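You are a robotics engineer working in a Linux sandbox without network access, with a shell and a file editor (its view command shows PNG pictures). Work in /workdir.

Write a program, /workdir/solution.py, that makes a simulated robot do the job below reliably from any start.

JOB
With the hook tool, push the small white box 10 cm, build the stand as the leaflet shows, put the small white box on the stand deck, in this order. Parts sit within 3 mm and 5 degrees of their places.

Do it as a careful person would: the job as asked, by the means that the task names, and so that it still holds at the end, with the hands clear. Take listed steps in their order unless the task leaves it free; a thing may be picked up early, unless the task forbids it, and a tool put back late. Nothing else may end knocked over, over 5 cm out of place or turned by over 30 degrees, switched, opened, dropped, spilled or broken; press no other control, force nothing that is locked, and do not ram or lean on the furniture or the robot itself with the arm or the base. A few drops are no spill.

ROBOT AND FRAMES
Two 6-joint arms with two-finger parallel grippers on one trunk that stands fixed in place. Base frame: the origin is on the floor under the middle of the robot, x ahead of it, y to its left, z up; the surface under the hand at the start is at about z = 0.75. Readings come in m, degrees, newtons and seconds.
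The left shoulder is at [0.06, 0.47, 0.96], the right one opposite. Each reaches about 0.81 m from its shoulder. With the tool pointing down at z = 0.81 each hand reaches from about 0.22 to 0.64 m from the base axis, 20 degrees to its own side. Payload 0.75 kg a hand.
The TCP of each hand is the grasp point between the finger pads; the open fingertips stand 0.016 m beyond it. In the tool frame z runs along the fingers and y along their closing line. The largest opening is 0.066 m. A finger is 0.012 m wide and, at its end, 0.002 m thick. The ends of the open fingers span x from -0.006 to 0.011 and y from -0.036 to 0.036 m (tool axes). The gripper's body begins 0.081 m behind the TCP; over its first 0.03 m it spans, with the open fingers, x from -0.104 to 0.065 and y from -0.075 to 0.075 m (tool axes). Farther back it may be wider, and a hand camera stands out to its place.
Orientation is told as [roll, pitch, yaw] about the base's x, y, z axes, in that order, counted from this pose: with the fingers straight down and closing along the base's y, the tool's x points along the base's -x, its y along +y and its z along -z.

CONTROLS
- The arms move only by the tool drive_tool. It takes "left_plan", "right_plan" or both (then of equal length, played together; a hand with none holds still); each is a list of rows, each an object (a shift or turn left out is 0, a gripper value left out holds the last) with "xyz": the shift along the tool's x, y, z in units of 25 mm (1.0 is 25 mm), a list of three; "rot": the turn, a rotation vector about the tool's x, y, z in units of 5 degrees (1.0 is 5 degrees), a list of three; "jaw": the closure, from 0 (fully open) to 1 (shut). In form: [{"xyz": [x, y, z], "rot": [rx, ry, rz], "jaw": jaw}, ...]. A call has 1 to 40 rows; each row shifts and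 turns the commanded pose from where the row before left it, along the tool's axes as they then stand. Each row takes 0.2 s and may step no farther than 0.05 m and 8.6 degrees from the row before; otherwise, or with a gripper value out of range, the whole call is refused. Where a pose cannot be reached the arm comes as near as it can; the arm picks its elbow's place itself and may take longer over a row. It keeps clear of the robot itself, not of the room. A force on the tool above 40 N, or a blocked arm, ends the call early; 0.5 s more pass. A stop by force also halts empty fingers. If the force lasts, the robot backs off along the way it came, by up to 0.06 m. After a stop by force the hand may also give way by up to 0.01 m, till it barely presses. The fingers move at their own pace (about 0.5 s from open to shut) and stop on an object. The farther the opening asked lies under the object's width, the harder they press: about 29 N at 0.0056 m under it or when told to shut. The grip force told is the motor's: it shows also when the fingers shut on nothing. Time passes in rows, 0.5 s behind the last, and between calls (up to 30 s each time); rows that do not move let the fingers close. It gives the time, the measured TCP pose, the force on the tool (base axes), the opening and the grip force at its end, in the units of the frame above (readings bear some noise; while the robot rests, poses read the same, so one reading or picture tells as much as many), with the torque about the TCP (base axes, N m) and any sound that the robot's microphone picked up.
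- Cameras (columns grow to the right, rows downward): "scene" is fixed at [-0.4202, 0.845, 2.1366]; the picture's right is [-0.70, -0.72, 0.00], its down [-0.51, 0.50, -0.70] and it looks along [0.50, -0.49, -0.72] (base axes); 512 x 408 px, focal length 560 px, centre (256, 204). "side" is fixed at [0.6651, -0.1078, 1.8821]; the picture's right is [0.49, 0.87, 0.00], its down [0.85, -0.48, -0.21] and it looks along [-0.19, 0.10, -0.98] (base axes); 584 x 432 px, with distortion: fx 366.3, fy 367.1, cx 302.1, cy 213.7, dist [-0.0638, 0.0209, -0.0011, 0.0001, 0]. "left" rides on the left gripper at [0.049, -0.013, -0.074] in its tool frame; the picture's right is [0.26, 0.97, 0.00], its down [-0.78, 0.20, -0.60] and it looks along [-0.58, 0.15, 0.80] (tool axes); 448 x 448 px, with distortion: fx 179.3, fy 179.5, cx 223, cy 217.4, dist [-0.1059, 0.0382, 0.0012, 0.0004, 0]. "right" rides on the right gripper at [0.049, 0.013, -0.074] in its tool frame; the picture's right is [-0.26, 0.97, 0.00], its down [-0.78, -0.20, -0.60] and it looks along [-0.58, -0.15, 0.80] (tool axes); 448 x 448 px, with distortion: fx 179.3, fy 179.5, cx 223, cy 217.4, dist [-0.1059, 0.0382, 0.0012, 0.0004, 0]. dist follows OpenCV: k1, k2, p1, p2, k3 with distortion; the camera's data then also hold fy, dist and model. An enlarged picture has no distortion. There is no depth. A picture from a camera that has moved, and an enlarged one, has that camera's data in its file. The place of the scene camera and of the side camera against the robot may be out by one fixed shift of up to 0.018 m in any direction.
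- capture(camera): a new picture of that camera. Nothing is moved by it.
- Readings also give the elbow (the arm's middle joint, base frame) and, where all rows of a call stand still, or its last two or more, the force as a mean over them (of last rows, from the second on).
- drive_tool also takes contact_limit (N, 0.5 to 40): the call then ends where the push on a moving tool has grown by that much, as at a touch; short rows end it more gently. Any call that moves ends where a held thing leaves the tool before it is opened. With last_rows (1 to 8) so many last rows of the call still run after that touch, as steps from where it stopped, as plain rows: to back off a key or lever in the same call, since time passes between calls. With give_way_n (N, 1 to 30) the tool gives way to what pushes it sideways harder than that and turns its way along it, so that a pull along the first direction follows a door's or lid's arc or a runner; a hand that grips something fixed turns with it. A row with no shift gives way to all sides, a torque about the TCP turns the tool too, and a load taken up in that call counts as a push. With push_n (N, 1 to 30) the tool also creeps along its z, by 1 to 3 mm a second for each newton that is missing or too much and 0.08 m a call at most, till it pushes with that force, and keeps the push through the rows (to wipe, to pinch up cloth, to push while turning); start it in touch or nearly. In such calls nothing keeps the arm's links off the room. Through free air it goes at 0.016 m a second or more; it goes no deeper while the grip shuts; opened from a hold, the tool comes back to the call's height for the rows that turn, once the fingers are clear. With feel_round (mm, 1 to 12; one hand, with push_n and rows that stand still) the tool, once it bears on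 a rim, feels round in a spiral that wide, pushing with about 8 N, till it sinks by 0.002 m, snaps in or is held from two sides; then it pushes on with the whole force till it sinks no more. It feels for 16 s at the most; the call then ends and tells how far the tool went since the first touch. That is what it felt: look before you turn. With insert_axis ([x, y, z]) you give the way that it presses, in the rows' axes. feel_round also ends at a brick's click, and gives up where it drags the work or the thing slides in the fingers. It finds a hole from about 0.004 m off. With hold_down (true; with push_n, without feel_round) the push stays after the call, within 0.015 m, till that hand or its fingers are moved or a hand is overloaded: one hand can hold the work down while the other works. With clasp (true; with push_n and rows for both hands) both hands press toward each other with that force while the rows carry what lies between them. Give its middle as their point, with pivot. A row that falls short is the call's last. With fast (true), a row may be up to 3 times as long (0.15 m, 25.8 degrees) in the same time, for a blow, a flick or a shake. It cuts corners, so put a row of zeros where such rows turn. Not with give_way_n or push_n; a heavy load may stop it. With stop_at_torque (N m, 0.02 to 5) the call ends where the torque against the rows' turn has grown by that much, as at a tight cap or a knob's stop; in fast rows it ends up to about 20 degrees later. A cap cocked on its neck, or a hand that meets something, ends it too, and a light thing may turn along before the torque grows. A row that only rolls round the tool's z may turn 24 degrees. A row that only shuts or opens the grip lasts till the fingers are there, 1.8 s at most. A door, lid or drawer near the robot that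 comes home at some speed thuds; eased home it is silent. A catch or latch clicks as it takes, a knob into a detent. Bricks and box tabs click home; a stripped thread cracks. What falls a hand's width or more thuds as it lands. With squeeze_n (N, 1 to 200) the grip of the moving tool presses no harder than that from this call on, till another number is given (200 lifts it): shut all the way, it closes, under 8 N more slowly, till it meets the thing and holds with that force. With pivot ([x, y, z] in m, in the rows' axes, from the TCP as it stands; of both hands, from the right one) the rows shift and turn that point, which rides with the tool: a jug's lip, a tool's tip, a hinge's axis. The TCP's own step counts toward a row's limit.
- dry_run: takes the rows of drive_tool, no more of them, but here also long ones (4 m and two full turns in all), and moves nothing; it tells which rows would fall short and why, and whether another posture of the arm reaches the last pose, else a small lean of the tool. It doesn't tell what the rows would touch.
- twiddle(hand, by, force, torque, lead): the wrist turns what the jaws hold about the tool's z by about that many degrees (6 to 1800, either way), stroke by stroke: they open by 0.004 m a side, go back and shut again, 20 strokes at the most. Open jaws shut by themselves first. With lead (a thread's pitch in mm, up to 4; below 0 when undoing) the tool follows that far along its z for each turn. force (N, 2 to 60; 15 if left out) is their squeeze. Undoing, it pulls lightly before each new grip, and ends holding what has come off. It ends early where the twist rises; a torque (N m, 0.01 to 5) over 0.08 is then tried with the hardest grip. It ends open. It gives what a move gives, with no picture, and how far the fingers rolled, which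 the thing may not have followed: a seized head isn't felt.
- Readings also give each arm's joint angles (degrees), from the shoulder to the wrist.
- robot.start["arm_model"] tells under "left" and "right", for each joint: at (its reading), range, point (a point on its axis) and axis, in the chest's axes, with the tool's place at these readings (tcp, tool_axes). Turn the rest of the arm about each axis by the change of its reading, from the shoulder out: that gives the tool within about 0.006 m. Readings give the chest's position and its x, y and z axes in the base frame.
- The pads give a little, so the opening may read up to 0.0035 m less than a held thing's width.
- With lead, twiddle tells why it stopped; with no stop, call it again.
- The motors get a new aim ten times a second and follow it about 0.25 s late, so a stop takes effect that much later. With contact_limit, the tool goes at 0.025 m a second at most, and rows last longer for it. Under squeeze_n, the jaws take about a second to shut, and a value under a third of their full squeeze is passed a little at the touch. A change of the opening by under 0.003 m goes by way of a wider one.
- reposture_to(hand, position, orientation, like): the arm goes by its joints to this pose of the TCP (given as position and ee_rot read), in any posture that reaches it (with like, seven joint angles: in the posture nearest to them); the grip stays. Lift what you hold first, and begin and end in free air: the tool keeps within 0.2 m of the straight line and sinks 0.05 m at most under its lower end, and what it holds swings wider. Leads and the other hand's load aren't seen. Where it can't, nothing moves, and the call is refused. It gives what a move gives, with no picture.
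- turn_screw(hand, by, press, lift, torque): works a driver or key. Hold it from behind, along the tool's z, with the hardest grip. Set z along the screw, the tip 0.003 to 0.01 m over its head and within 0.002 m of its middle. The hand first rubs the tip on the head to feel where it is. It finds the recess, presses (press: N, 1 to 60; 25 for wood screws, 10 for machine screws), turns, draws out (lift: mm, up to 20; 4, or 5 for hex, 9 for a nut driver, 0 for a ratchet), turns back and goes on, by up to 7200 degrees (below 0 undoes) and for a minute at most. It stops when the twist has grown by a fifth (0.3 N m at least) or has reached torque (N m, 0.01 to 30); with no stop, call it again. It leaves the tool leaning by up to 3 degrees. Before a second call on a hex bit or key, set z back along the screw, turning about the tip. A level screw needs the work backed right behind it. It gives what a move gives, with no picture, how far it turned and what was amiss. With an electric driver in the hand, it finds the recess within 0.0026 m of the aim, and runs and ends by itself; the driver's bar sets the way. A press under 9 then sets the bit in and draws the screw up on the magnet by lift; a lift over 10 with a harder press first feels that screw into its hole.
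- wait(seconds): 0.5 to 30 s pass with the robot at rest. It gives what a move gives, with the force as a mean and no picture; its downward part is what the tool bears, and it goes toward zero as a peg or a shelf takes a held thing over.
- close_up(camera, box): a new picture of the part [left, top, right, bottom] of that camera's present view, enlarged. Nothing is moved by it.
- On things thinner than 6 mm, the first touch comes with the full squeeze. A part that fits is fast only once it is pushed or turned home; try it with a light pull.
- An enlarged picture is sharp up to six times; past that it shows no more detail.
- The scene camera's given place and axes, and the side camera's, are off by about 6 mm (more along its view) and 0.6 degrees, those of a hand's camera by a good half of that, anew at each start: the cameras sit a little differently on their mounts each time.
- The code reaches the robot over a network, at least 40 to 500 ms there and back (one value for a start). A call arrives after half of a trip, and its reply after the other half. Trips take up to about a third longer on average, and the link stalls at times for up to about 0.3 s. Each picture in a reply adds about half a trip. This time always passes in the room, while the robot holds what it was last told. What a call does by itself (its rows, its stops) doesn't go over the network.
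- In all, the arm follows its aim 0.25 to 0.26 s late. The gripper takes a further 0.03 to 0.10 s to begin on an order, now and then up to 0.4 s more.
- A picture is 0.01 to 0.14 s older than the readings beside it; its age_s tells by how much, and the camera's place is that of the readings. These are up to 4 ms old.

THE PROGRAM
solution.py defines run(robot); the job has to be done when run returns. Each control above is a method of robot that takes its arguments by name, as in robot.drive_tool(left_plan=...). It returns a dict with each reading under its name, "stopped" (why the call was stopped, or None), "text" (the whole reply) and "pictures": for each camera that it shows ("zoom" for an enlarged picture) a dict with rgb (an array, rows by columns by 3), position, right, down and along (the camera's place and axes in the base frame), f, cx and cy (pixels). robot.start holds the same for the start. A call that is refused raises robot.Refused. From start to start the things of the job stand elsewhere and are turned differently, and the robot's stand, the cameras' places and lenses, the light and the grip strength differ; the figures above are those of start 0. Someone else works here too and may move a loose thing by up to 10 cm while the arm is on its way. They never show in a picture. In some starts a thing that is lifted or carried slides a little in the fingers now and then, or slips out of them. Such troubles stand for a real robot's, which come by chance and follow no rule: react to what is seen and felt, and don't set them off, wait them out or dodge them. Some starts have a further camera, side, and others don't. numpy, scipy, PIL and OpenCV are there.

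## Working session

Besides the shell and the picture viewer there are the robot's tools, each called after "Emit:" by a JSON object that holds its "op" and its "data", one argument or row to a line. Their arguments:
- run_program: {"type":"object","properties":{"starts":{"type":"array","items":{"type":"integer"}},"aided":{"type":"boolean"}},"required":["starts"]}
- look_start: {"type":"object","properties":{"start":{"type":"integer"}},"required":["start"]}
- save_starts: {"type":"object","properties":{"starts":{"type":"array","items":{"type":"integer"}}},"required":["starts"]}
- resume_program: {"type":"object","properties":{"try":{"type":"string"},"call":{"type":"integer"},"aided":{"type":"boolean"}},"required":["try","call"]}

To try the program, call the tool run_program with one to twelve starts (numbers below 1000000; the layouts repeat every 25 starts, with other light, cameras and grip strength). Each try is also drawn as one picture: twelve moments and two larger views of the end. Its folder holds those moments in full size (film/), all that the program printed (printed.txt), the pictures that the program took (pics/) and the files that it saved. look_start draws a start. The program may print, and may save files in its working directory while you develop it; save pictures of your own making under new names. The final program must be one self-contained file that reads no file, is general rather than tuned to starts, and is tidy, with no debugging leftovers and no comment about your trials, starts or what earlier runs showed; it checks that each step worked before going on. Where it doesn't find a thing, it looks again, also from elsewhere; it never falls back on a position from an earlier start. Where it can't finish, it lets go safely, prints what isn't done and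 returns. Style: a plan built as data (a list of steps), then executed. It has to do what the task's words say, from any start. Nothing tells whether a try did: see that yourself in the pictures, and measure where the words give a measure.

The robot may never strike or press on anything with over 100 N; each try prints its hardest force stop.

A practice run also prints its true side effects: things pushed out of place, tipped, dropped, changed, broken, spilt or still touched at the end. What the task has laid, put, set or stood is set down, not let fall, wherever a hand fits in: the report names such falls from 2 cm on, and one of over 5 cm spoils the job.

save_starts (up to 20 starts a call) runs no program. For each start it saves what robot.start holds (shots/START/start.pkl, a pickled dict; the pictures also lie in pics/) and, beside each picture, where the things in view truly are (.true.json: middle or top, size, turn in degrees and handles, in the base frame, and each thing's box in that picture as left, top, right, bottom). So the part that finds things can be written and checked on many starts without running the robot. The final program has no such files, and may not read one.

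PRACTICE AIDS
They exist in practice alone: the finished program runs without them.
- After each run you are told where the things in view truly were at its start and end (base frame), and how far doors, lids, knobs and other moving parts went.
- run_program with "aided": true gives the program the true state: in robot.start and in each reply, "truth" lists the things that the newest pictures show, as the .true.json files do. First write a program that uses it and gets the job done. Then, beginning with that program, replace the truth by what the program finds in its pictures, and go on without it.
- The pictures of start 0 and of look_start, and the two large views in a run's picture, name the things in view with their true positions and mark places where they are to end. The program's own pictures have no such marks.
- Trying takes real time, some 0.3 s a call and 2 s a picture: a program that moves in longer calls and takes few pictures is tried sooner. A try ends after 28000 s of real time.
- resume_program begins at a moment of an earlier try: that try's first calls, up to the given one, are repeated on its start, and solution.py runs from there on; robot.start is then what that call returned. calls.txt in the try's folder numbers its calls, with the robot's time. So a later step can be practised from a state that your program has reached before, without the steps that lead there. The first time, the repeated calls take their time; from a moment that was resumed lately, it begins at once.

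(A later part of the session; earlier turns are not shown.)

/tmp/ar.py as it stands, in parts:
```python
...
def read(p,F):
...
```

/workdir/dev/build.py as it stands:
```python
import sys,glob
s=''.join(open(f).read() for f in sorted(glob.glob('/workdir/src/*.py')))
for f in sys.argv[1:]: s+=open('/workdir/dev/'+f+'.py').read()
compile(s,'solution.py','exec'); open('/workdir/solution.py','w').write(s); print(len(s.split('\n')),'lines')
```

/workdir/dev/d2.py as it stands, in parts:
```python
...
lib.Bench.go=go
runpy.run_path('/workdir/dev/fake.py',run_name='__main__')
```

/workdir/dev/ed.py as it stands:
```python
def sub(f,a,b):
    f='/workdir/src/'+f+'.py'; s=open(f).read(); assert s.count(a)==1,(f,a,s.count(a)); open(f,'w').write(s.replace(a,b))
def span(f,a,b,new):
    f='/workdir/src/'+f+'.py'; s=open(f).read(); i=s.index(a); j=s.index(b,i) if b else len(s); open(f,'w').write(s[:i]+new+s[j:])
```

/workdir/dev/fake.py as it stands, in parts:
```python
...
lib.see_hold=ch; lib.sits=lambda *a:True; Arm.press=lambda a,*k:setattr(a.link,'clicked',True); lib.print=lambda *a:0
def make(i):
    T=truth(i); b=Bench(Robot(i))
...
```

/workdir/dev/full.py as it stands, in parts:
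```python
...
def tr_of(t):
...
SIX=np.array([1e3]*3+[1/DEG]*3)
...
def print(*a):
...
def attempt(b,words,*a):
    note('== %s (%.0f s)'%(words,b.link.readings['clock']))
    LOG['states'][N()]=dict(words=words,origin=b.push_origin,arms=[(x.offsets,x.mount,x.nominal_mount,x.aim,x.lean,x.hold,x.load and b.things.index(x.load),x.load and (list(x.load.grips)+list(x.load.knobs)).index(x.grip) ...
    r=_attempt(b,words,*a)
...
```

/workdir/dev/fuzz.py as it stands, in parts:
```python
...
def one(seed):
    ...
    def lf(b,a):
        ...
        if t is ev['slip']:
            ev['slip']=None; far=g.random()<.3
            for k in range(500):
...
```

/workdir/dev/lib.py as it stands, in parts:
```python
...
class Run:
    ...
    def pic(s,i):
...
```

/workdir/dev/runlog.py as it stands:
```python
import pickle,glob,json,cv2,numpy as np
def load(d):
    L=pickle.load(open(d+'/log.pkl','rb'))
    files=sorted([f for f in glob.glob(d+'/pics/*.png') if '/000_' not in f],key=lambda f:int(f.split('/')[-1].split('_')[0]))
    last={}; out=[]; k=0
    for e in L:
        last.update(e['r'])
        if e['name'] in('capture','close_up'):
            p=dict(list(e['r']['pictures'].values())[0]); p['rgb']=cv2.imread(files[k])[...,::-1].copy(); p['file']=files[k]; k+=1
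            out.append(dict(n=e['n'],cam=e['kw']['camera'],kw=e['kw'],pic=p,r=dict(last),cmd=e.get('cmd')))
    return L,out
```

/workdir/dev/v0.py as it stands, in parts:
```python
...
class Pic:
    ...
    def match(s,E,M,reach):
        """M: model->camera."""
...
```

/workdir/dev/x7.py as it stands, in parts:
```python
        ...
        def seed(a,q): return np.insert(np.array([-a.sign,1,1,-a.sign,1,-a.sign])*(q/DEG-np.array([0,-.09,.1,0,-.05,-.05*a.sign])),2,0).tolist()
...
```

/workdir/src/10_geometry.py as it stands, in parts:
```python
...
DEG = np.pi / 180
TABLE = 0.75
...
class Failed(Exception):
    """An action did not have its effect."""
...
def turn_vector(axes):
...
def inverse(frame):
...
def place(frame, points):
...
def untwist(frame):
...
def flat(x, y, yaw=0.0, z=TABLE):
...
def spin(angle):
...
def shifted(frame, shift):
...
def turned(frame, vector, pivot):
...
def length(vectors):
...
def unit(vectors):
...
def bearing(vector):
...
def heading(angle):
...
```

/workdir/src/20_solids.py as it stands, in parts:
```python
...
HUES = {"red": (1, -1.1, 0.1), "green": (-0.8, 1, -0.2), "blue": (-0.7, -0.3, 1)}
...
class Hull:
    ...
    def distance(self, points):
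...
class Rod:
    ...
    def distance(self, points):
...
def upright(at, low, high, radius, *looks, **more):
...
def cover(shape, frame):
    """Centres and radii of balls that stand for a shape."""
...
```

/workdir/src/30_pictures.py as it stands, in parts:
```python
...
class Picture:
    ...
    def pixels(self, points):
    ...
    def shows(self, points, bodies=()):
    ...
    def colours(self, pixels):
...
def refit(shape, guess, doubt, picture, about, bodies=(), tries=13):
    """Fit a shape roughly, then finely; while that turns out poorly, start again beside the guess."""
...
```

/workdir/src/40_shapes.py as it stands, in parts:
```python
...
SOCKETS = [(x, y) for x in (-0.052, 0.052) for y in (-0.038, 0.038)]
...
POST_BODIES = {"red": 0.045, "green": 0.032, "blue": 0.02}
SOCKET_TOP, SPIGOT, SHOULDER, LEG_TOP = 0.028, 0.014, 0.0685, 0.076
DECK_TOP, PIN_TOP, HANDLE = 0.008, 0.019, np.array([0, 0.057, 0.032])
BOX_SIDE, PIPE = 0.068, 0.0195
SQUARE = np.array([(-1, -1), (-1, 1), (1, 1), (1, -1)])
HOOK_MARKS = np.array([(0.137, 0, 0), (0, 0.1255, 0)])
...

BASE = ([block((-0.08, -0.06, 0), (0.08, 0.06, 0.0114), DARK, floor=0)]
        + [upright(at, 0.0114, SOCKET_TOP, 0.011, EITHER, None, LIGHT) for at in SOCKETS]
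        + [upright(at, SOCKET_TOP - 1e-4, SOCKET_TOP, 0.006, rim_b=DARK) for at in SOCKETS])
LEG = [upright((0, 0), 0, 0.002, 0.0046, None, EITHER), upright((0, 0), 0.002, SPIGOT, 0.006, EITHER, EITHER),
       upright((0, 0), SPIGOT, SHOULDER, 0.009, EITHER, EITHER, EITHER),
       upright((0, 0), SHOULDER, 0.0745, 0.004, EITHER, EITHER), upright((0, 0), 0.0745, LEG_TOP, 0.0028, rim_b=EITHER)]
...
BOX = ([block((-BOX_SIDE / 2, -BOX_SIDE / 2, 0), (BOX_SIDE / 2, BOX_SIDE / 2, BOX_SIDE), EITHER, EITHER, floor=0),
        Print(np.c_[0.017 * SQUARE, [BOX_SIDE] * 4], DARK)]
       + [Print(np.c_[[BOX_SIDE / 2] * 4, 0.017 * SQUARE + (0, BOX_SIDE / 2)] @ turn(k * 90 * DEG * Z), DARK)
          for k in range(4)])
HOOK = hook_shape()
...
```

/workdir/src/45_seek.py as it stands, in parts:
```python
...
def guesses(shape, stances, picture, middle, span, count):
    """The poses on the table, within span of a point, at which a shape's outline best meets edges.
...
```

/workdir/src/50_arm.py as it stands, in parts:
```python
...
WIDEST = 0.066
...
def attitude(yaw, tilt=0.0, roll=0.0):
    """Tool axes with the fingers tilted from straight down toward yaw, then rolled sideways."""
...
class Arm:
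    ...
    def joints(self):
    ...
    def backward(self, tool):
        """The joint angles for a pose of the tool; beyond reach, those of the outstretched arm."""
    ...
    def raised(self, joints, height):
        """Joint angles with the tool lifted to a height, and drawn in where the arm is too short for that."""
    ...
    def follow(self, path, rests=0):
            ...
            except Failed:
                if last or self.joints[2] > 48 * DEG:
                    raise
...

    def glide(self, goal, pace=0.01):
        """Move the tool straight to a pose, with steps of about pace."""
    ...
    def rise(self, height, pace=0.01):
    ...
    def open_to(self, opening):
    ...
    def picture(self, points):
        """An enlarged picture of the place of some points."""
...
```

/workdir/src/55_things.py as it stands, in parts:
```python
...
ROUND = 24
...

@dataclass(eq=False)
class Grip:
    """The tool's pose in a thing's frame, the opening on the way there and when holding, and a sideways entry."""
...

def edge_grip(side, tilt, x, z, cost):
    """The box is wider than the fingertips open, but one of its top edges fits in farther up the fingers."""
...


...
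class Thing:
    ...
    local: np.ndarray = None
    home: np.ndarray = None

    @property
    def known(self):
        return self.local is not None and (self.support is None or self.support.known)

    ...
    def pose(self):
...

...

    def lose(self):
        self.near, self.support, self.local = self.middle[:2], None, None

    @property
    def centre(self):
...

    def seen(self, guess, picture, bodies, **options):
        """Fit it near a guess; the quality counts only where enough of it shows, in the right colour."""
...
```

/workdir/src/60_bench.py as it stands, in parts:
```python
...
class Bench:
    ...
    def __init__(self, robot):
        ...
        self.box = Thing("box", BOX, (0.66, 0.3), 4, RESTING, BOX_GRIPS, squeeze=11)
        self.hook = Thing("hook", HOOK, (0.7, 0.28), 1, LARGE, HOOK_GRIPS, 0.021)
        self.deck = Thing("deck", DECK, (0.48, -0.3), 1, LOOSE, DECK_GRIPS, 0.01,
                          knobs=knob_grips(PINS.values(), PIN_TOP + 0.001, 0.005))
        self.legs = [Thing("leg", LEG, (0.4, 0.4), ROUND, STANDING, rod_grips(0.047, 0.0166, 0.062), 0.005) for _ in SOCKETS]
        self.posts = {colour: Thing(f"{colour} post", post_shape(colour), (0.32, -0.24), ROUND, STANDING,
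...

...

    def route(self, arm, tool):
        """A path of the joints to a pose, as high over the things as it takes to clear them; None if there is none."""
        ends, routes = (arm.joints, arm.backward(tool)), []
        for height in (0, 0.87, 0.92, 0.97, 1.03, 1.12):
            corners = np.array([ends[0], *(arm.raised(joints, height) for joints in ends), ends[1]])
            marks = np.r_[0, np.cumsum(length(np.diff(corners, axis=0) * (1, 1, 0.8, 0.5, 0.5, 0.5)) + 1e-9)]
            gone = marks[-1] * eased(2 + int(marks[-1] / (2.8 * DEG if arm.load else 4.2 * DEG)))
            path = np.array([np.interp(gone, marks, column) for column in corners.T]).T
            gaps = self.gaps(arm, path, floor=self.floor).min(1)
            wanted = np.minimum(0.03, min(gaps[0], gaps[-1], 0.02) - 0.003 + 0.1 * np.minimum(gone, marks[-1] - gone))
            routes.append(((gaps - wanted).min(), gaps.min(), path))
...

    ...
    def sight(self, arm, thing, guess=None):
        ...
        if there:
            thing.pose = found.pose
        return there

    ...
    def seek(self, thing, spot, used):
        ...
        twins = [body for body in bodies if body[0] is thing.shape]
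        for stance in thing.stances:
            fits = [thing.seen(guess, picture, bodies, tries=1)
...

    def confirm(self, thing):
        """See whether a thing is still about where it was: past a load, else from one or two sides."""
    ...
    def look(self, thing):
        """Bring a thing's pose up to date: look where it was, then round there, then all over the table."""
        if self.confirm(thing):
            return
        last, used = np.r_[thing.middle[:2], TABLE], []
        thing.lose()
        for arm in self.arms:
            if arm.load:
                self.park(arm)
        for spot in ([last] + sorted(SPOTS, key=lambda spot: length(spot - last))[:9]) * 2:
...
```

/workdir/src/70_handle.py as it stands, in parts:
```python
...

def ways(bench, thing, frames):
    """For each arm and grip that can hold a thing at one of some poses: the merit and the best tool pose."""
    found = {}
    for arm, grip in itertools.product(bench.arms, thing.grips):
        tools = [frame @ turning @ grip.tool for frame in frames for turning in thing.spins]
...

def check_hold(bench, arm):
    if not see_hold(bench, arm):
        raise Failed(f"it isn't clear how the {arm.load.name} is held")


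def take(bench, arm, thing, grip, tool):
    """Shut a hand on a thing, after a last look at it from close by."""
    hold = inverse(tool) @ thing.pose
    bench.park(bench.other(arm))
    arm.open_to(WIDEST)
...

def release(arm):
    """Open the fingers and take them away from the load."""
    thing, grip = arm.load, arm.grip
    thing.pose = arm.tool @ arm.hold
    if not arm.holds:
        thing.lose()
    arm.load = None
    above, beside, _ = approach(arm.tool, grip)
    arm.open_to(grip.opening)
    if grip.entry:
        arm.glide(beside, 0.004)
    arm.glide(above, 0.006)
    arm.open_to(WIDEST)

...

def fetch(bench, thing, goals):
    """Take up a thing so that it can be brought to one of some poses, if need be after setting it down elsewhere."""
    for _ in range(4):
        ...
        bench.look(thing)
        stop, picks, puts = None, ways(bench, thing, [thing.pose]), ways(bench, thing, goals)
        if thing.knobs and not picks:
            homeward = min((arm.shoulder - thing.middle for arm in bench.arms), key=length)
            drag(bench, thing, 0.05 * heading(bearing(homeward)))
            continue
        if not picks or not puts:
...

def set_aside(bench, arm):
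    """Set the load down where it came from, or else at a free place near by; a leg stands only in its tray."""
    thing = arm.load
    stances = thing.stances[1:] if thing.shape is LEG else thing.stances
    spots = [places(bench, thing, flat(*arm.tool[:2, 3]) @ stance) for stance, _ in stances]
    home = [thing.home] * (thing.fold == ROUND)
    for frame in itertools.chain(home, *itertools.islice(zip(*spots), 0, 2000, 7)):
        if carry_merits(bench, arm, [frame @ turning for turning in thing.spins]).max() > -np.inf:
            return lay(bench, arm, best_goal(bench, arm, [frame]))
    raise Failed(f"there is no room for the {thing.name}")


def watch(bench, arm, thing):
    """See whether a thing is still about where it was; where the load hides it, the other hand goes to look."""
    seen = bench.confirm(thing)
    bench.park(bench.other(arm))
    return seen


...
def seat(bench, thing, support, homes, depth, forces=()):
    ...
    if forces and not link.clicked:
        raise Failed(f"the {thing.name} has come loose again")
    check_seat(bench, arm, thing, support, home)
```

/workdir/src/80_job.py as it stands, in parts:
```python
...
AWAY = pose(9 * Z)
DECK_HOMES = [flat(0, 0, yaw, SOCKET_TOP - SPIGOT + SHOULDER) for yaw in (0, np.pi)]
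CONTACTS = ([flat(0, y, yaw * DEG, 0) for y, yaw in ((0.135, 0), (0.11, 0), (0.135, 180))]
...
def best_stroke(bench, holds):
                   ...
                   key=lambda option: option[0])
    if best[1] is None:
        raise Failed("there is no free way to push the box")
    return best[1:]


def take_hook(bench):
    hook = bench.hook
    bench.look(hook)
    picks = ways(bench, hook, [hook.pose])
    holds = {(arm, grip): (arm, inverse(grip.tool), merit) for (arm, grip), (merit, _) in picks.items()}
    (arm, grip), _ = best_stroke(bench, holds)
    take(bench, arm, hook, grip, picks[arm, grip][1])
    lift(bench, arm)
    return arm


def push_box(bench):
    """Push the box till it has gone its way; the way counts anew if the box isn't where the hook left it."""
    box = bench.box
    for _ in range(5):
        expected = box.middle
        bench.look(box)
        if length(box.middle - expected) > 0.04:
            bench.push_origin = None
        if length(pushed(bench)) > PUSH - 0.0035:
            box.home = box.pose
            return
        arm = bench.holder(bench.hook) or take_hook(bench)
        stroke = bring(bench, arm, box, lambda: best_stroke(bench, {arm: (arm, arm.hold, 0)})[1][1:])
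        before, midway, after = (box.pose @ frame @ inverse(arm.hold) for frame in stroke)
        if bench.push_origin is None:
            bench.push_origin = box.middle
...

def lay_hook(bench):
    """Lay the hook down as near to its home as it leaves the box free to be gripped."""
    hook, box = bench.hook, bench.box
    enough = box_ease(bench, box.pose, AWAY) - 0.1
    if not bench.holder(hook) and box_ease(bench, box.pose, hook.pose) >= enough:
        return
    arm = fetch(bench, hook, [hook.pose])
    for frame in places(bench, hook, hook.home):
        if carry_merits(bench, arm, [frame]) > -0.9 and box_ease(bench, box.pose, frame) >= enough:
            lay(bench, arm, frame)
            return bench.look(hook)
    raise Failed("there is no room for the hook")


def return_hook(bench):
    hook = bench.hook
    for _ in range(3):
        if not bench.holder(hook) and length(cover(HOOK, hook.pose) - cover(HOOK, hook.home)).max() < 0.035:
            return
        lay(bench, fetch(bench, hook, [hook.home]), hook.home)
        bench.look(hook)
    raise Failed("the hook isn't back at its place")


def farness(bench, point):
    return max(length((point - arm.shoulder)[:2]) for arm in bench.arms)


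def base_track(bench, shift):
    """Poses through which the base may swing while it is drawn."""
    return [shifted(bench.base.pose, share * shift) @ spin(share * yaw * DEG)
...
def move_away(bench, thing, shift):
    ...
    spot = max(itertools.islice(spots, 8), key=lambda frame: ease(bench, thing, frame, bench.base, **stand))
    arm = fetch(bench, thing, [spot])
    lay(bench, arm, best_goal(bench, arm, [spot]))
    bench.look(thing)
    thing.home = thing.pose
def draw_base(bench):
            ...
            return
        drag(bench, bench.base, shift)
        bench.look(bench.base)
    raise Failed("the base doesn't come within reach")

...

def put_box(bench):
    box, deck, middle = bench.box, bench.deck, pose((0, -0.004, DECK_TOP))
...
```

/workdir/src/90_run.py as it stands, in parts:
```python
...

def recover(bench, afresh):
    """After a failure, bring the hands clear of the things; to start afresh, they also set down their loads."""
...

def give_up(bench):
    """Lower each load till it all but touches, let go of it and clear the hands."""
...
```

View /tmp/a.png

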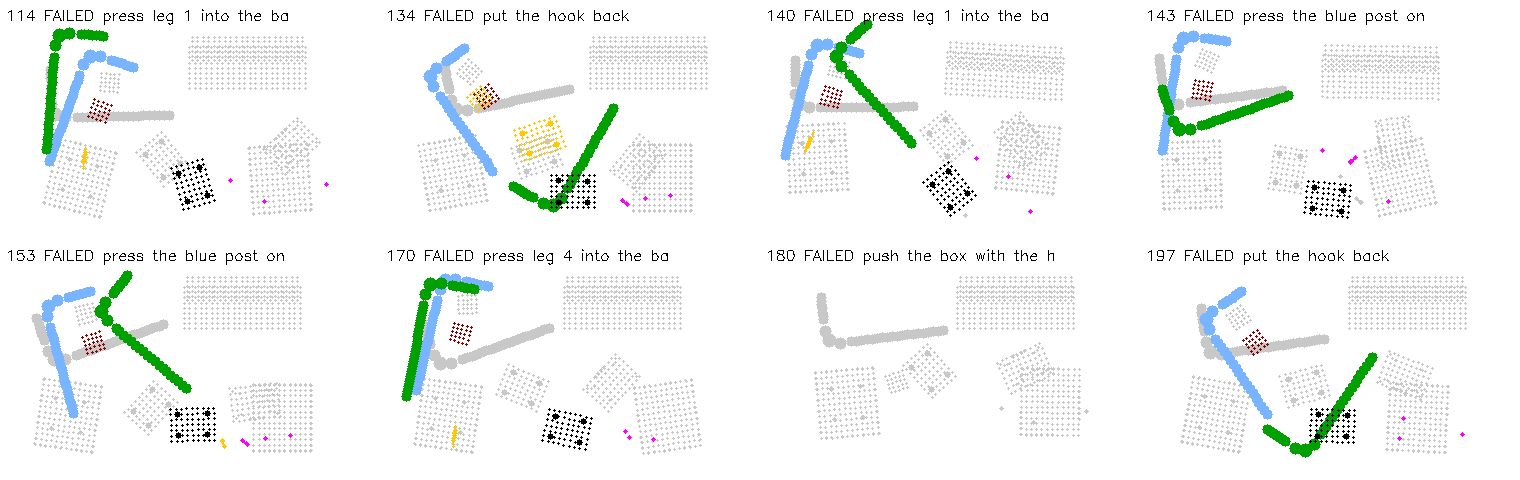

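```bash
cd /workdir; rm -rf bak/src_021; cp -r src bak/src_021; cat > /tmp/e.py <<'E'
from ed import *
# ---- box grips, tags
span('55_things','def edge_grip','DECK_GRIPS','''def edge_grip(tilt, depth, cost):
    """A grip on the box, which is wider than the fingertips open but fits in farther up the fingers.

    They cross the upright edges of its front face a depth below the top; the more aslant, the less they squeeze it out.
    """
    side = np.sign(tilt)
    axes = attitude((1 - side) * 90 * DEG, tilt * DEG)
    crossing = axes @ (0.0025 + 0.0123 * side, 0, -0.004)
    return Grip(pose((BOX_SIDE / 2, 0, BOX_SIDE - depth) - crossing, axes), WIDEST, 0.058, cost, -0.024 * side)


BOX_GRIPS = [edge_grip(-30, 0.032, 0), edge_grip(-40, 0.028, 0.1), edge_grip(-20, 0.032, 0.3), edge_grip(25, 0.026, 0.6),
             edge_grip(-10, 0.032, 1.2)]
''')
span('55_things','HOOK_GRIPS','@dataclass(eq=False)\nclass Thing','''HOOK_GRIPS = [pinch(0.155 * X - (0.007 - abs(roll) * 0.00023) * axes[:, 2], axes, 0.06 - abs(roll) * 0.00034, 0.038,
                    abs(roll) / 120 + abs(tilt) / 200)
              for yaw in (0, 180) for tilt in (-25, -12, 0, 12, 25) for roll in (-24, -12, 0, 12, 24)
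              for axes in [attitude(yaw * DEG, tilt * DEG, roll * DEG)]]
HOOK_KNOBS = [pinch(0.05 * Y, attitude(90 * DEG, tilt * DEG), 0.064, 0.045, tilt / 200) for tilt in (18, 30, 42)]


''')
sub('55_things','''    home: np.ndarray = None

''','''    home: np.ndarray = None
    facing: tuple = (1, 0, 0)
    picture: Picture = None

''')
sub('55_things','''    def lose(self):
''','''    def lose(self):
        if self.known:
            self.facing = self.pose[:3, 0]
''')
span('55_things','    def seen(self',None,'''    def unspun(self, frame):
        """Of the poses that look like a given one, the one that is turned least from how it last stood."""
        return max((frame @ turning for turning in self.spins), key=lambda each: each[:3, 0] @ self.facing)

    def seen(self, guess, picture, bodies, **options):
        """Fit it near a guess; a rod that lies is also tried end for end."""
        middle = place(guess, self.centre)
        starts = [guess] + [turned(guess, np.pi * Z, middle)] * int(self.fold == ROUND and guess[2, 2] < 0.5)
        fits = [refit(self.shape, start, self.doubt, picture, pose(middle), bodies, **options) for start in starts]
        for found in fits:
            found.quality *= min(1, found.shown / (0.2 if self.known else 0.4)) * self.has_colour(found.pose, picture)
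        return max(fits, key=lambda found: found.quality)

    def has_colour(self, frame, picture):
        """Whether a picture shows the colour that it would have at a pose."""
        if not self.colour:
            return True
        low = place(frame, np.outer(np.linspace(0.002, 0.012, 6), Z))
        face = low + 0.007 * unit(np.cross(frame[:3, 2], np.cross(picture.eye - low, frame[:3, 2])))
        logs = np.median(np.log(picture.colours(picture.pixels(face)) + 12), 0)
        hues = {name: logs @ hue for name, hue in HUES.items()}
        return max(hues, key=hues.get) == self.colour and hues[self.colour] > 0.12


def tipped(box):
    """Read the tag on the box's upper face. If that isn't the lid, returns the box's pose with x toward the lid."""
    cells = [(x, y, BOX_SIDE) for x, y in itertools.product(np.linspace(0.0085, -0.0085, 4), repeat=2)]
    matches = []
    for tag, turning in itertools.product(BOX_TAGS, box.spins):
        points = place(box.pose @ turning, cells)
        greys = box.picture.colours(box.picture.pixels(points)).mean(1)
        agree = (greys > (greys.min() + greys.max()) / 2) == [bit == "1" for bit in f"{tag:016b}"]
        matches.append((np.sum(agree | ~box.picture.shows(points)), tag, box.pose @ turning))
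    count, tag, frame = max(matches, key=lambda match: match[0])
    return frame if count >= 14 and tag != BOX_TAGS[0] else None
''')
sub('40_shapes','''SQUARE = ''','''BOX_TAGS = (0xED70, 0x539D, 0x5F15, 0xCE4B, 0xFDFB, 0x9787)  # the 4 x 4 cells on its lid, sides and underside
SQUARE = ''')
sub('40_shapes','SOCKET_TOP, SPIGOT, SHOULDER, LEG_TOP = 0.028,','BASE_TOP, SOCKET_TOP, SPIGOT, SHOULDER, LEG_TOP = 0.0114, 0.028,')
sub('40_shapes','(0.08, 0.06, 0.0114)','(0.08, 0.06, BASE_TOP)')
sub('40_shapes','upright(at, 0.0114,','upright(at, BASE_TOP,')
sub('50_arm','self.joints[2] > 48 * DEG','self.joints[2] > 58 * DEG')
# ---- bench
sub('60_bench','HOOK_GRIPS, 0.021)','HOOK_GRIPS, 0.021, knobs=HOOK_KNOBS)')
sub('60_bench','rod_grips(0.047, 0.0166, 0.062), 0.005) for _ in SOCKETS]','rod_grips(0.047, 0.0166, 0.062, 0.028), 0.005)\n                     for _ in SOCKETS]')
span('60_bench','    def route(','            marks = ','''    def route(self, arm, tool):
        """A path of the joints to a pose, as high over the things as it takes to clear them; None if there is none.

        Where the direct ones are tight, the waist or the wrist turns before or after the other joints.
        """
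        ends, routes = (arm.joints, arm.backward(tool)), []
        for first, height in itertools.product(FIRST_JOINTS, (0, 0.87, 0.92, 0.97, 1.03, 1.12)):
            up, over = (arm.raised(joints, height) for joints in ends)
            corners = np.array([ends[0], up, np.where(first, over, up), over, ends[1]])
''')
sub('60_bench','''SPOTS = ''','''FIRST_JOINTS = [(0,) * 6, (1, 0, 0, 0, 0, 0), (0, 1, 1, 1, 1, 1), (1, 1, 1, 0, 0, 0), (0, 0, 0, 1, 1, 1)]
SPOTS = ''')
span('60_bench','        for stance in thing.stances:','    def confirm','''        for (middle, reach), (stance, fold) in itertools.product(self.ledges(thing, spot) + [(spot, span)], thing.stances):
            stances = [(shifted(stance, (middle[2] - TABLE) * Z), fold)]
            fits = [thing.seen(guess, picture, bodies, tries=1)
                    for guess in guesses(thing.shape, stances, picture, middle, reach, 8)
                    if all(distance(place(guess, thing.centre), *twin) > 0.005 for twin in twins)]
            fits.sort(key=lambda found: -found.quality)
            poses += [thing.unspun(found.pose) for found in fits[:1] if found.quality > (0.42 if thing.colour else 0.55)]
        return poses

    def ledges(self, thing, spot):
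        """The middles and spans of the raised surfaces near a spot on which a small thing may have fallen."""
        return [(place(each.pose, top * Z), 0.06) for each, top in ((self.deck, DECK_TOP), (self.base, BASE_TOP))
                if thing.home is not None and thing.radius < 0.06 and each.known and length(each.middle - spot) < 0.2]

''')
sub('60_bench','            thing.pose = found.pose\n        return there','            thing.pose, thing.picture = found.pose, picture\n        return there')
sub('60_bench','''        if self.confirm(thing):
            return
        last''','''        if self.confirm(thing):
            return
        if thing.support:
            self.look(thing.support)
            if self.confirm(thing):
                return
        last''')
# ---- handling
span('70_handle','def check_hold','def take','''def check_hold(bench, arm):
    before = arm.hold
    if not see_hold(bench, arm):
        raise Failed(f"it isn't clear how the {arm.load.name} is held")
    if length(turn_vector(inverse(before) @ arm.hold)) > 20 * DEG:
        raise Failed(f"the {arm.load.name} has swivelled in the fingers")


''')
sub('70_handle','''    release(arm)


def fetch(''','''    release(arm)
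    bench.look(thing)


def draw_near(bench, thing):
    """Draw a thing that is out of reach toward the nearer shoulder, by a way that is free."""
    homeward = bearing(min((arm.shoulder - thing.middle for arm in bench.arms), key=length))
    shifts = np.array([way * heading(homeward + skew * DEG) for way in (0.02, 0.035, 0.05) for skew in range(-60, 61, 20)])
    room = bench.room(thing, [shifted(thing.pose, shift) for shift in shifts])
    drag(bench, thing, shifts[np.argmax(shifts @ heading(homeward) + 5 * np.minimum(room, 0.01))])


def fetch(''')
sub('70_handle','''            homeward = min((arm.shoulder - thing.middle for arm in bench.arms), key=length)
            drag(bench, thing, 0.05 * heading(bearing(homeward)))
''','''            draw_near(bench, thing)
''')
span('70_handle','def set_aside','def watch','''def set_aside(bench, arm):
    """Set the load down where it came from, or else at a free place near by, at worst tilted as it is.

    A leg stands only in its tray.
    """
    thing, held = arm.load, pose(axes=(arm.tool @ arm.hold)[:3, :3])
    balls = cover(thing.shape, held)
    stances = [stance for stance, _ in thing.stances[thing.shape is LEG:]]
    stances.append(shifted(held, (0.002 + (balls[:, 3] - balls[:, 2]).max()) * Z))
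    *spots, makeshifts = (itertools.islice(places(bench, thing, flat(*arm.tool[:2, 3]) @ stance), 0, 2000, 7)
                          for stance in stances)
    for frame in itertools.chain([thing.home] * (thing.fold == ROUND), *zip(*spots), makeshifts):
        if carry_merits(bench, arm, [frame @ turning for turning in thing.spins]).max() > -np.inf:
            return lay(bench, arm, best_goal(bench, arm, [frame]))
    raise Failed(f"there is no room for the {thing.name}")


''')
sub('70_handle','''        raise Failed(f"the {thing.name} has come loose again")''','''        raise Failed(f"the {thing.name} has come loose again")''')
# ---- job
span('80_job','    if best[1] is None:','def push_box','''    return best[1:]


def take_hook(bench):
    """Take the hook with a grip that suits a stroke; while there is none, draw the hook nearer."""
    hook = bench.hook
    bench.look(hook)
    for _ in range(3):
        picks = ways(bench, hook, [hook.pose])
        holds = {(arm, grip): (arm, inverse(grip.tool), merit) for (arm, grip), (merit, _) in picks.items()}
        pick, _ = best_stroke(bench, holds)
        if pick:
            arm, grip = pick
            take(bench, arm, hook, grip, picks[pick][1])
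            lift(bench, arm)
            return arm
        draw_near(bench, hook)
    raise Failed("no grip on the hook suits a free way to push the box")


def held_stroke(bench, arm):
    """The poses of the hook before, midway and after the best stroke, as an arm holds it."""
    _, stroke = best_stroke(bench, {arm: (arm, arm.hold, 0)})
    if not stroke:
        raise Failed("there is no free way to push the box")
    return stroke[1:]


''')
sub('80_job','lambda: best_stroke(bench, {arm: (arm, arm.hold, 0)})[1][1:])','lambda: held_stroke(bench, arm))')
span('80_job','def lay_hook','def farness','''def lay_hook(bench):
    """Lay the hook down as near to its home as it leaves the box free to be gripped and the base to be drawn."""
    hook, box = bench.hook, bench.box
    free, shift = box_ease(bench, box.pose, AWAY), base_shift(bench)
    if not bench.holder(hook) and box_ease(bench, box.pose, hook.pose) >= free - 0.6:
        return
    arm = fetch(bench, hook, [hook.pose])
    for loss, gap in ((0.1, 0.012), (0.5, 0.006)):
        for frame in places(bench, hook, hook.home, gap):
            if (carry_merits(bench, arm, [frame]) > -0.8 - loss and track_gap(bench, hook, frame, shift) > 2 * gap
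                    and box_ease(bench, box.pose, frame) >= free - loss):
                lay(bench, arm, frame)
                return bench.look(hook)
    raise Failed("there is no room for the hook")


def return_hook(bench):
    """Lay the hook back at its home, or as near to it as the hands reach."""
    hook = bench.hook
    spots = itertools.chain([hook.home], places(bench, hook, hook.home, 0.005))
    home = next((frame for frame in spots if ways(bench, hook, [frame])), hook.home)
    for _ in range(3):
        if not bench.holder(hook) and length(cover(HOOK, hook.pose) - cover(HOOK, home)).max() < 0.035:
            return
        lay(bench, fetch(bench, hook, [home]), home)
        bench.look(hook)
    raise Failed("the hook isn't back at its place")


''')
sub('80_job','''        drag(bench, bench.base, shift)
        bench.look(bench.base)
''','''        drag(bench, bench.base, shift)
''')
span('80_job','def put_box',None,'''def right_box(bench):
    """While the box's lid isn't on top, set the box down on an edge so that it settles on the next face."""
    box = bench.box
    for _ in range(5):
        frame = tipped(box)
        if frame is None:
            return
        spots = itertools.islice(places(bench, box, flat(*frame[:2, 3]), 0.04), 0, 3000, 11)
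        goals = [spot @ ON_EDGE for spot in spots if bench.room(box, [spot @ pose(BOX_SIDE / 2 * X)]) > 0.02]
        box.pose, box.fold = frame, 1
        box.grips = [replace(grip, tool=spin(yaw * DEG) @ grip.tool) for grip in BOX_GRIPS for yaw in range(0, 360, 90)]
        try:
            arm = fetch(bench, box, goals)
            goal = best_goal(bench, arm, goals)
            lay(bench, arm, goal)
        finally:
            box.fold, box.grips = 4, BOX_GRIPS
        box.pose = goal @ inverse(ON_EDGE)
        bench.look(box)
    raise Failed("the box doesn't come to stand upright")


def put_box(bench):
    box, deck, middle = bench.box, bench.deck, pose((0, -0.004, DECK_TOP))
    if not bench.holder(box):
        bench.look(box)
        if box_ease(bench, box.pose, AWAY) == -np.inf and box.pose[2, 3] < TABLE + 0.01:
            bench.push_origin = None
            push_box(bench)
        lay_hook(bench)
        right_box(bench)
    arm = fetch(bench, box, [deck.pose @ middle])
    home, = bring(bench, arm, deck, lambda: [best_goal(bench, arm, [deck.pose @ middle])])
    lay(bench, arm, deck.pose @ home)
    check_seat(bench, arm, box, deck, home)
    if tipped(box) is not None:
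        raise Failed("the box lies on its side")


def clear_hands(bench):
    """Park both arms; one of them may have to wait for the other."""
    with contextlib.suppress(Failed):
        bench.park(bench.left)
    bench.park(bench.right)
    bench.park(bench.left)
''')
sub('80_job','''DECK_HOMES = ''','''ON_EDGE = turned(pose(BOX_SIDE * X), -55 * DEG * Y, BOX_SIDE / 2 * X)
DECK_HOMES = ''')
span('90_run','def recover','def give_up','''def back_off(bench, arm):
    """Bring a hand clear of the things; what it has lost or was only drawing is to be sought anew."""
    thing, arm.trim = arm.load, np.zeros(3)
    if thing and (not arm.holds or arm.grip in thing.knobs):
        release(arm)
        thing.lose()
    elif thing:
        arm.rise(0.03, 0.004)
    elif bench.gaps(arm, [arm.joints], floor=bench.floor).min() < 0.015:
        arm.glide(arm.tool @ pose(-0.04 * Z), 0.006)
        arm.open_to(WIDEST)


def recover(bench, afresh):
    """After a failure, bring the hands clear of the things; to start afresh, they also park and set down their loads."""
    for arm in bench.arms:
        with contextlib.suppress(Failed):
            back_off(bench, arm)
    if afresh:
        with contextlib.suppress(Failed):
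            clear_hands(bench)
        for arm in bench.arms:
            if arm.load:
                set_aside(bench, arm)


''')
E
cd dev; PYTHONPATH=. python /tmp/e.py; cd ..; python dev/build.py tail full
cat > /tmp/t.py <<'E'
import sys; sys.path.insert(0,'/workdir/dev')
from lib import *
from collections import Counter
r=Run('020_start51'); leg=Thing('leg',LEG,(0,0),ROUND,STANDING)
for i in (108,110,111,112):
    p=r.pic(i); g=[f for f in r.fits if f['pics']==[i]][0]['guess']; f=leg.seen(g,p,[]); t=min([t for t in p.e['truth'] if 'centre' in t],key=lambda t:length(t['centre']-place(f.pose,leg.centre)))
    print(i,f.quality,bearing(f.pose[:,2])/DEG,(place(f.pose,leg.centre)-t['centre'])*1e3)
C=Counter(); box=Thing('box',BOX,(0,0),4)
for d in sorted(glob.glob('/workdir/runs/01[89]*')+glob.glob('/workdir/runs/02[02]*')):
    r=Run(d); best={}
    for f in r.fits:
        if f['name']=='box' and f['quality']>max(.5,best.get(f['pics'][0],f)['quality']-.02): best[f['pics'][0]]=f
    for i,f in best.items():
        box.picture,box.pose=r.pic(i),f['pose']; t=tipped(box); C[t is None]+=1
        if t is not None: print(r.name,i,'%.2f'%f['quality'],round(bearing(t[:,0])/DEG))
print(C)
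E
python /tmp/t.py
```

```text
2110 lines
108 0.7151162790697675 154.31456053308955 [-3.55 3.20 0.17]
110 0.875 154.93596160954758 [-2.62 3.28 -0.24]
111 0.8109756097560976 154.86217020833456 [-3.41 3.48 0.17]
112 0.803680981595092 154.82031669468174 [-3.11 3.59 -0.83]
020_start71 145 0.95 -15
020_start71 146 0.87 -16
020_start71 147 0.86 -16
020_start71 148 0.86 -16
020_start71 149 0.84 -16
020_start71 150 0.74 -16
020_start71 151 0.76 7
020_start71 153 0.78 7
020_start71 155 0.93 7
Counter({True: 401, False: 9})
```

```bash
cd /workdir; cat > /tmp/e.py <<'E'
from ed import *
sub('70_handle','''def fetch(bench, thing, goals):
    """Take up a thing so that it can be brought to one of some poses, if need be after setting it down elsewhere."""''','''def fetch(bench, thing, goals, grips=None):
    """Take up a thing so that it can be brought to one of some poses, if need be after setting it down elsewhere.

    Where grips are given, it ends up in one of these.
    """''')
sub('70_handle','ways(bench, thing, goals)\n','ways(bench, thing, goals, grips)\n')
sub('70_handle','def ways(bench, thing, frames):','def ways(bench, thing, frames, grips=None):')
sub('70_handle','itertools.product(bench.arms, thing.grips):','itertools.product(bench.arms, grips or thing.grips):')
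sub('70_handle','''def set_aside(''','''def carry(bench, thing, goals, grips=None):
    """Take a thing to the best of some poses, which is returned."""
    arm = fetch(bench, thing, goals, grips)
    goal = best_goal(bench, arm, goals)
    lay(bench, arm, goal)
    return goal


def set_aside(''')
sub('80_job','lay(bench, fetch(bench, hook, [home]), home)','carry(bench, hook, [home])')
sub('80_job','''    arm = fetch(bench, thing, [spot])
    lay(bench, arm, best_goal(bench, arm, [spot]))
''','''    carry(bench, thing, [spot])
''')
sub('80_job','''            arm = fetch(bench, box, goals)
            goal = best_goal(bench, arm, goals)
            lay(bench, arm, goal)
        finally:
            box.fold, box.grips = 4, BOX_GRIPS
        box.pose = goal @ inverse(ON_EDGE)
''','''            box.pose = carry(bench, box, goals, box.grips[::4]) @ inverse(ON_EDGE)
        finally:
            box.fold, box.grips = 4, BOX_GRIPS
''')
s=open('/workdir/dev/full.py').read()
s=s.replace("x.load and (list(x.load.grips)+list(x.load.knobs)).index(x.grip)","x.load and (list(x.load.grips)+list(x.load.knobs)+[x.grip]).index(x.grip)")
open('/workdir/dev/full.py','w').write(s)
s=open('/workdir/dev/fake.py').read()
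s=s.replace("def make(i):","TIP=[0]\ndef tpd(box):\n    if TIP[0]: TIP[0]-=1; return box.pose@spin(np.random.randint(4)*np.pi/2)\nlib.tipped=tpd\ndef make(i):")
open('/workdir/dev/fake.py','w').write(s)
s=open('/workdir/dev/fuzz.py').read()
s=s.replace("ev['slip']=None; far=","ev['slip']=None; fake.TIP[0]=int(t is b.box)*int(seed%3); np.random.seed(seed); far=")
open('/workdir/dev/fuzz.py','w').write(s)
E
cd dev; PYTHONPATH=. python /tmp/e.py; cd ..; cat dev/fakeall.sh dev/fuzzall.sh; timeout 560 bash dev/fakeall.sh | sed -E 's/ leg:[^ ]*//g' | cut -c1-250
```

```text
cd /workdir; export OMP_NUM_THREADS=1 OPENBLAS_NUM_THREADS=1
python dev/fake.py $(seq 0 2 24) > /tmp/o0 2>&1 & python dev/fake.py $(seq 1 2 24) > /tmp/o1 2>&1; wait; cat /tmp/o0 /tmp/o1 | sort -n
python -c "
import sys; sys.path.insert(0,'dev')
from lib import *
sheet([cv2.imread('/tmp/f%02d.png'%i) for i in range(25)],5)"
# fuzzall.sh out seeds...
cd /workdir; export OMP_NUM_THREADS=1 OPENBLAS_NUM_THREADS=1; o=$1; shift
echo "$@" | xargs -n 4 -P 2 python dev/fuzz.py > $o 2>&1; grep -c " ok " $o; grep -v " ok " $o | cut -c1-400
0 31s rows 1922 hook:l18/17>17 base:r63/15>24 deck:r7/21>26 red :r0/30>27 gree:r1/21>35 blue:r0/26>30 box:l1/12>25
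1 49s rows 2090 hook:l36/17>16 base:r141/24>24 gree:r1/35>27 deck:r7/30>33 red :r0/27>25 gree:r1/27>34 blue:r0/32>33 box:l0/31>19
2 56s rows 2316 hook:l46/15>27 gree:r0/26>30 base:r18/27>25 deck:r7/32>34 red :r0/26>26 gree:r0/30>25 blue:r0/25>25 box:l0/10>22 hook:l12/25>16
3 31s rows 1950 hook:l52/5>1 hook:l30/10>6 base:r57/19>27 deck:r25/31>26 red :r0/25>17 gree:r1/21>39 blue:r1/25>37 box:l0/19>28
4 48s rows 2307 hook:l41/14>22 base:l147/9>13 gree:l0/27>27 deck:r25/24>29 red :r0/30>23 gree:l0/32>27 blue:r1/17>33 box:l1/9>29 hook:l12/21>7
5 37s rows 2037 hook:l18/18>16 base:l27/7>16 deck:r7/24>36 red :r0/25>25 gree:r0/24>25 blue:r0/24>29 box:l1/9>32 hook:l22/13>14
6 37s rows 1938 hook:l40/12>6 base:l117/26>18 deck:r7/30>28 red :r0/28>25 gree:r0/25>28 blue:r0/29>22 box:l0/16>29 hook:l18/6>16
7 54s rows 2192 hook:l46/13>9 gree:r1/20>19 base:l0/18>21 deck:r7/28>28 red :r0/29>23 gree:r0/27>28 blue:r0/35>21 box:l0/15>32 hook:l42/17>12
8 38s rows 2048 hook:l26/22>22 base:r135/24>23 deck:r7/31>27 red :r0/24>24 gree:r0/29>29 blue:r0/25>24 box:l0/9>31 hook:l12/20>8
9 37s rows 1999 hook:l22/11>2 base:l120/24>26 deck:r22/30>32 red :r0/26>25 gree:r1/25>34 blue:r0/26>33 box:l1/7>27 hook:l22/2>11
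10 41s rows 1986 hook:l36/14>15 base:r207/21>28 deck:r7/33>35 red :r0/26>23 gree:r0/35>25 blue:r0/24>27 box:l1/8>29 hook:l22/19>12
11 33s rows 1922 hook:l22/13>12 base:l51/23>25 deck:r7/25>32 red :r0/26>28 gree:r0/27>24 blue:r0/26>23 box:l0/23>27
12 42s rows 2229 hook:l41/12>8 base:r207/24>25 deck:r22/32>35 red :r0/27>26 gree:r0/26>25 blue:r10/25>18 blue:r4/34>23 box:l0/20>22 hook:l13/10>15
13 38s rows 1982 hook:l36/14>25 base:r12/27>24 deck:r22/23>35 red :r0/29>21 gree:r1/25>35 blue:r0/19>31 box:l1/10>19 hook:l13/26>13
14 44s rows 2113 hook:l41/13>17 base:r57/22>27 gree:r0/28>24 deck:r22/27>28 red :r0/31>30 gree:r1/20>34 blue:r1/15>37 box:l0/11>22
15 54s rows 2278 hook:l46/5>22 gree:r1/24>22 blue:r0/25>25 base:l27/19>19 deck:r22/28>36 red :r0/28>20 gree:r0/24>26 blue:r0/28>31 box:l0/11>18 hook:l12/23>10
16 33s rows 1917 hook:l32/18>18 base:l48/27>25 deck:r22/26>36 red :r0/25>24 gree:r0/27>24 blue:r0/6>30 box:l0/36>32
17 36s rows 1975 hook:l46/16>3 base:l87/27>16 deck:r7/16>30 red :r0/28>25 gree:r0/26>25 blue:r0/28>22 box:l0/18>27 hook:l37/19>13
18 39s rows 1960 hook:l37/18>28 base:l189/25>25 deck:r7/26>34 red :r0/25>25 gree:r0/26>24 blue:r0/24>24 box:l0/17>22 hook:l12/28>17
19 37s rows 2073 hook:l36/16>4 base:l84/13>16 deck:r7/23>31 red :r0/27>24 gree:r3/32>30 blue:r0/25>22 box:l1/14>27 hook:l18/7>19
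20 34s rows 2009 hook:l40/7>17 base:l96/18>24 deck:r22/24>34 red :r0/29>22 gree:r1/25>35 blue:r0/18>30 box:l0/12>28 hook:l36/12>4
21 35s rows 1937 hook:l46/7>4 base:l87/24>16 deck:r24/8>28 red :r0/25>23 gree:r1/25>36 blue:r1/25>32 box:l0/15>17 hook:l13/3>20
22 37s rows 1910 hook:l36/25>23 base:l45/21>24 deck:r22/10>36 red :r0/24>20 gree:r0/28>27 blue:r0/31>30 box:l1/11>24 hook:l12/25>17
23 35s rows 1918 hook:l18/17>9 base:l162/17>16 deck:r22/30>37 red :r0/25>25 gree:r0/26>29 blue:r0/29>30 box:l1/8>33 hook:l22/7>14
24 34s rows 2069 hook:l41/14>18 base:r57/27>25 deck:r22/29>23 red :r0/26>27 gree:r0/33>24 blue:r1/23>33 box:l0/14>27 hook:l36/9>19
```

```bash
cd /workdir; cat > dev/x9.py <<'E'

# ---- development: carry the box about with each grip, tip it and right it
def box_trial(b,k):
    box=b.box
    if not b.holder(box):
        b.look(box); right_box(b)
        if not ways(b,box,[box.pose],BOX_GRIPS[k:k+1]): print('## no grip',k); return
    a=fetch(b,box,[box.pose],BOX_GRIPS[k:k+1]); h=a.hold; w=a.opening
    spots=list(itertools.islice(places(b,box,flat(.4,.17),.04),0,600,11))
    b.park(a); check_hold(b,a); lay(b,a,best_goal(b,a,spots))
    print('## grip',k,'w%.1f'%(w*1e3),untwist(pose(-PAD)@a.hold@inverse(h)@pose(PAD))*SIX)
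def box_tip(b,k):
    global tipped
    real=tipped; b.look(b.box)
    if not getattr(b,'tips',None): b.tips={}
    if k not in b.tips:
        b.tips[k]=1
        def once(box):
            global tipped
            tipped=real; return box.pose@spin(k*np.pi/2)
        tipped=once
    right_box(b); print('## righted',tr_of(b.box))
PLAN[5:]=[('carry the box',box_trial,k) for k in (0,1,2,3,0,1)]+[('tip the box',box_tip,k) for k in (0,1)]+PLAN[-1:]
E
python dev/build.py tail full x9
```

```text
2140 lines
```

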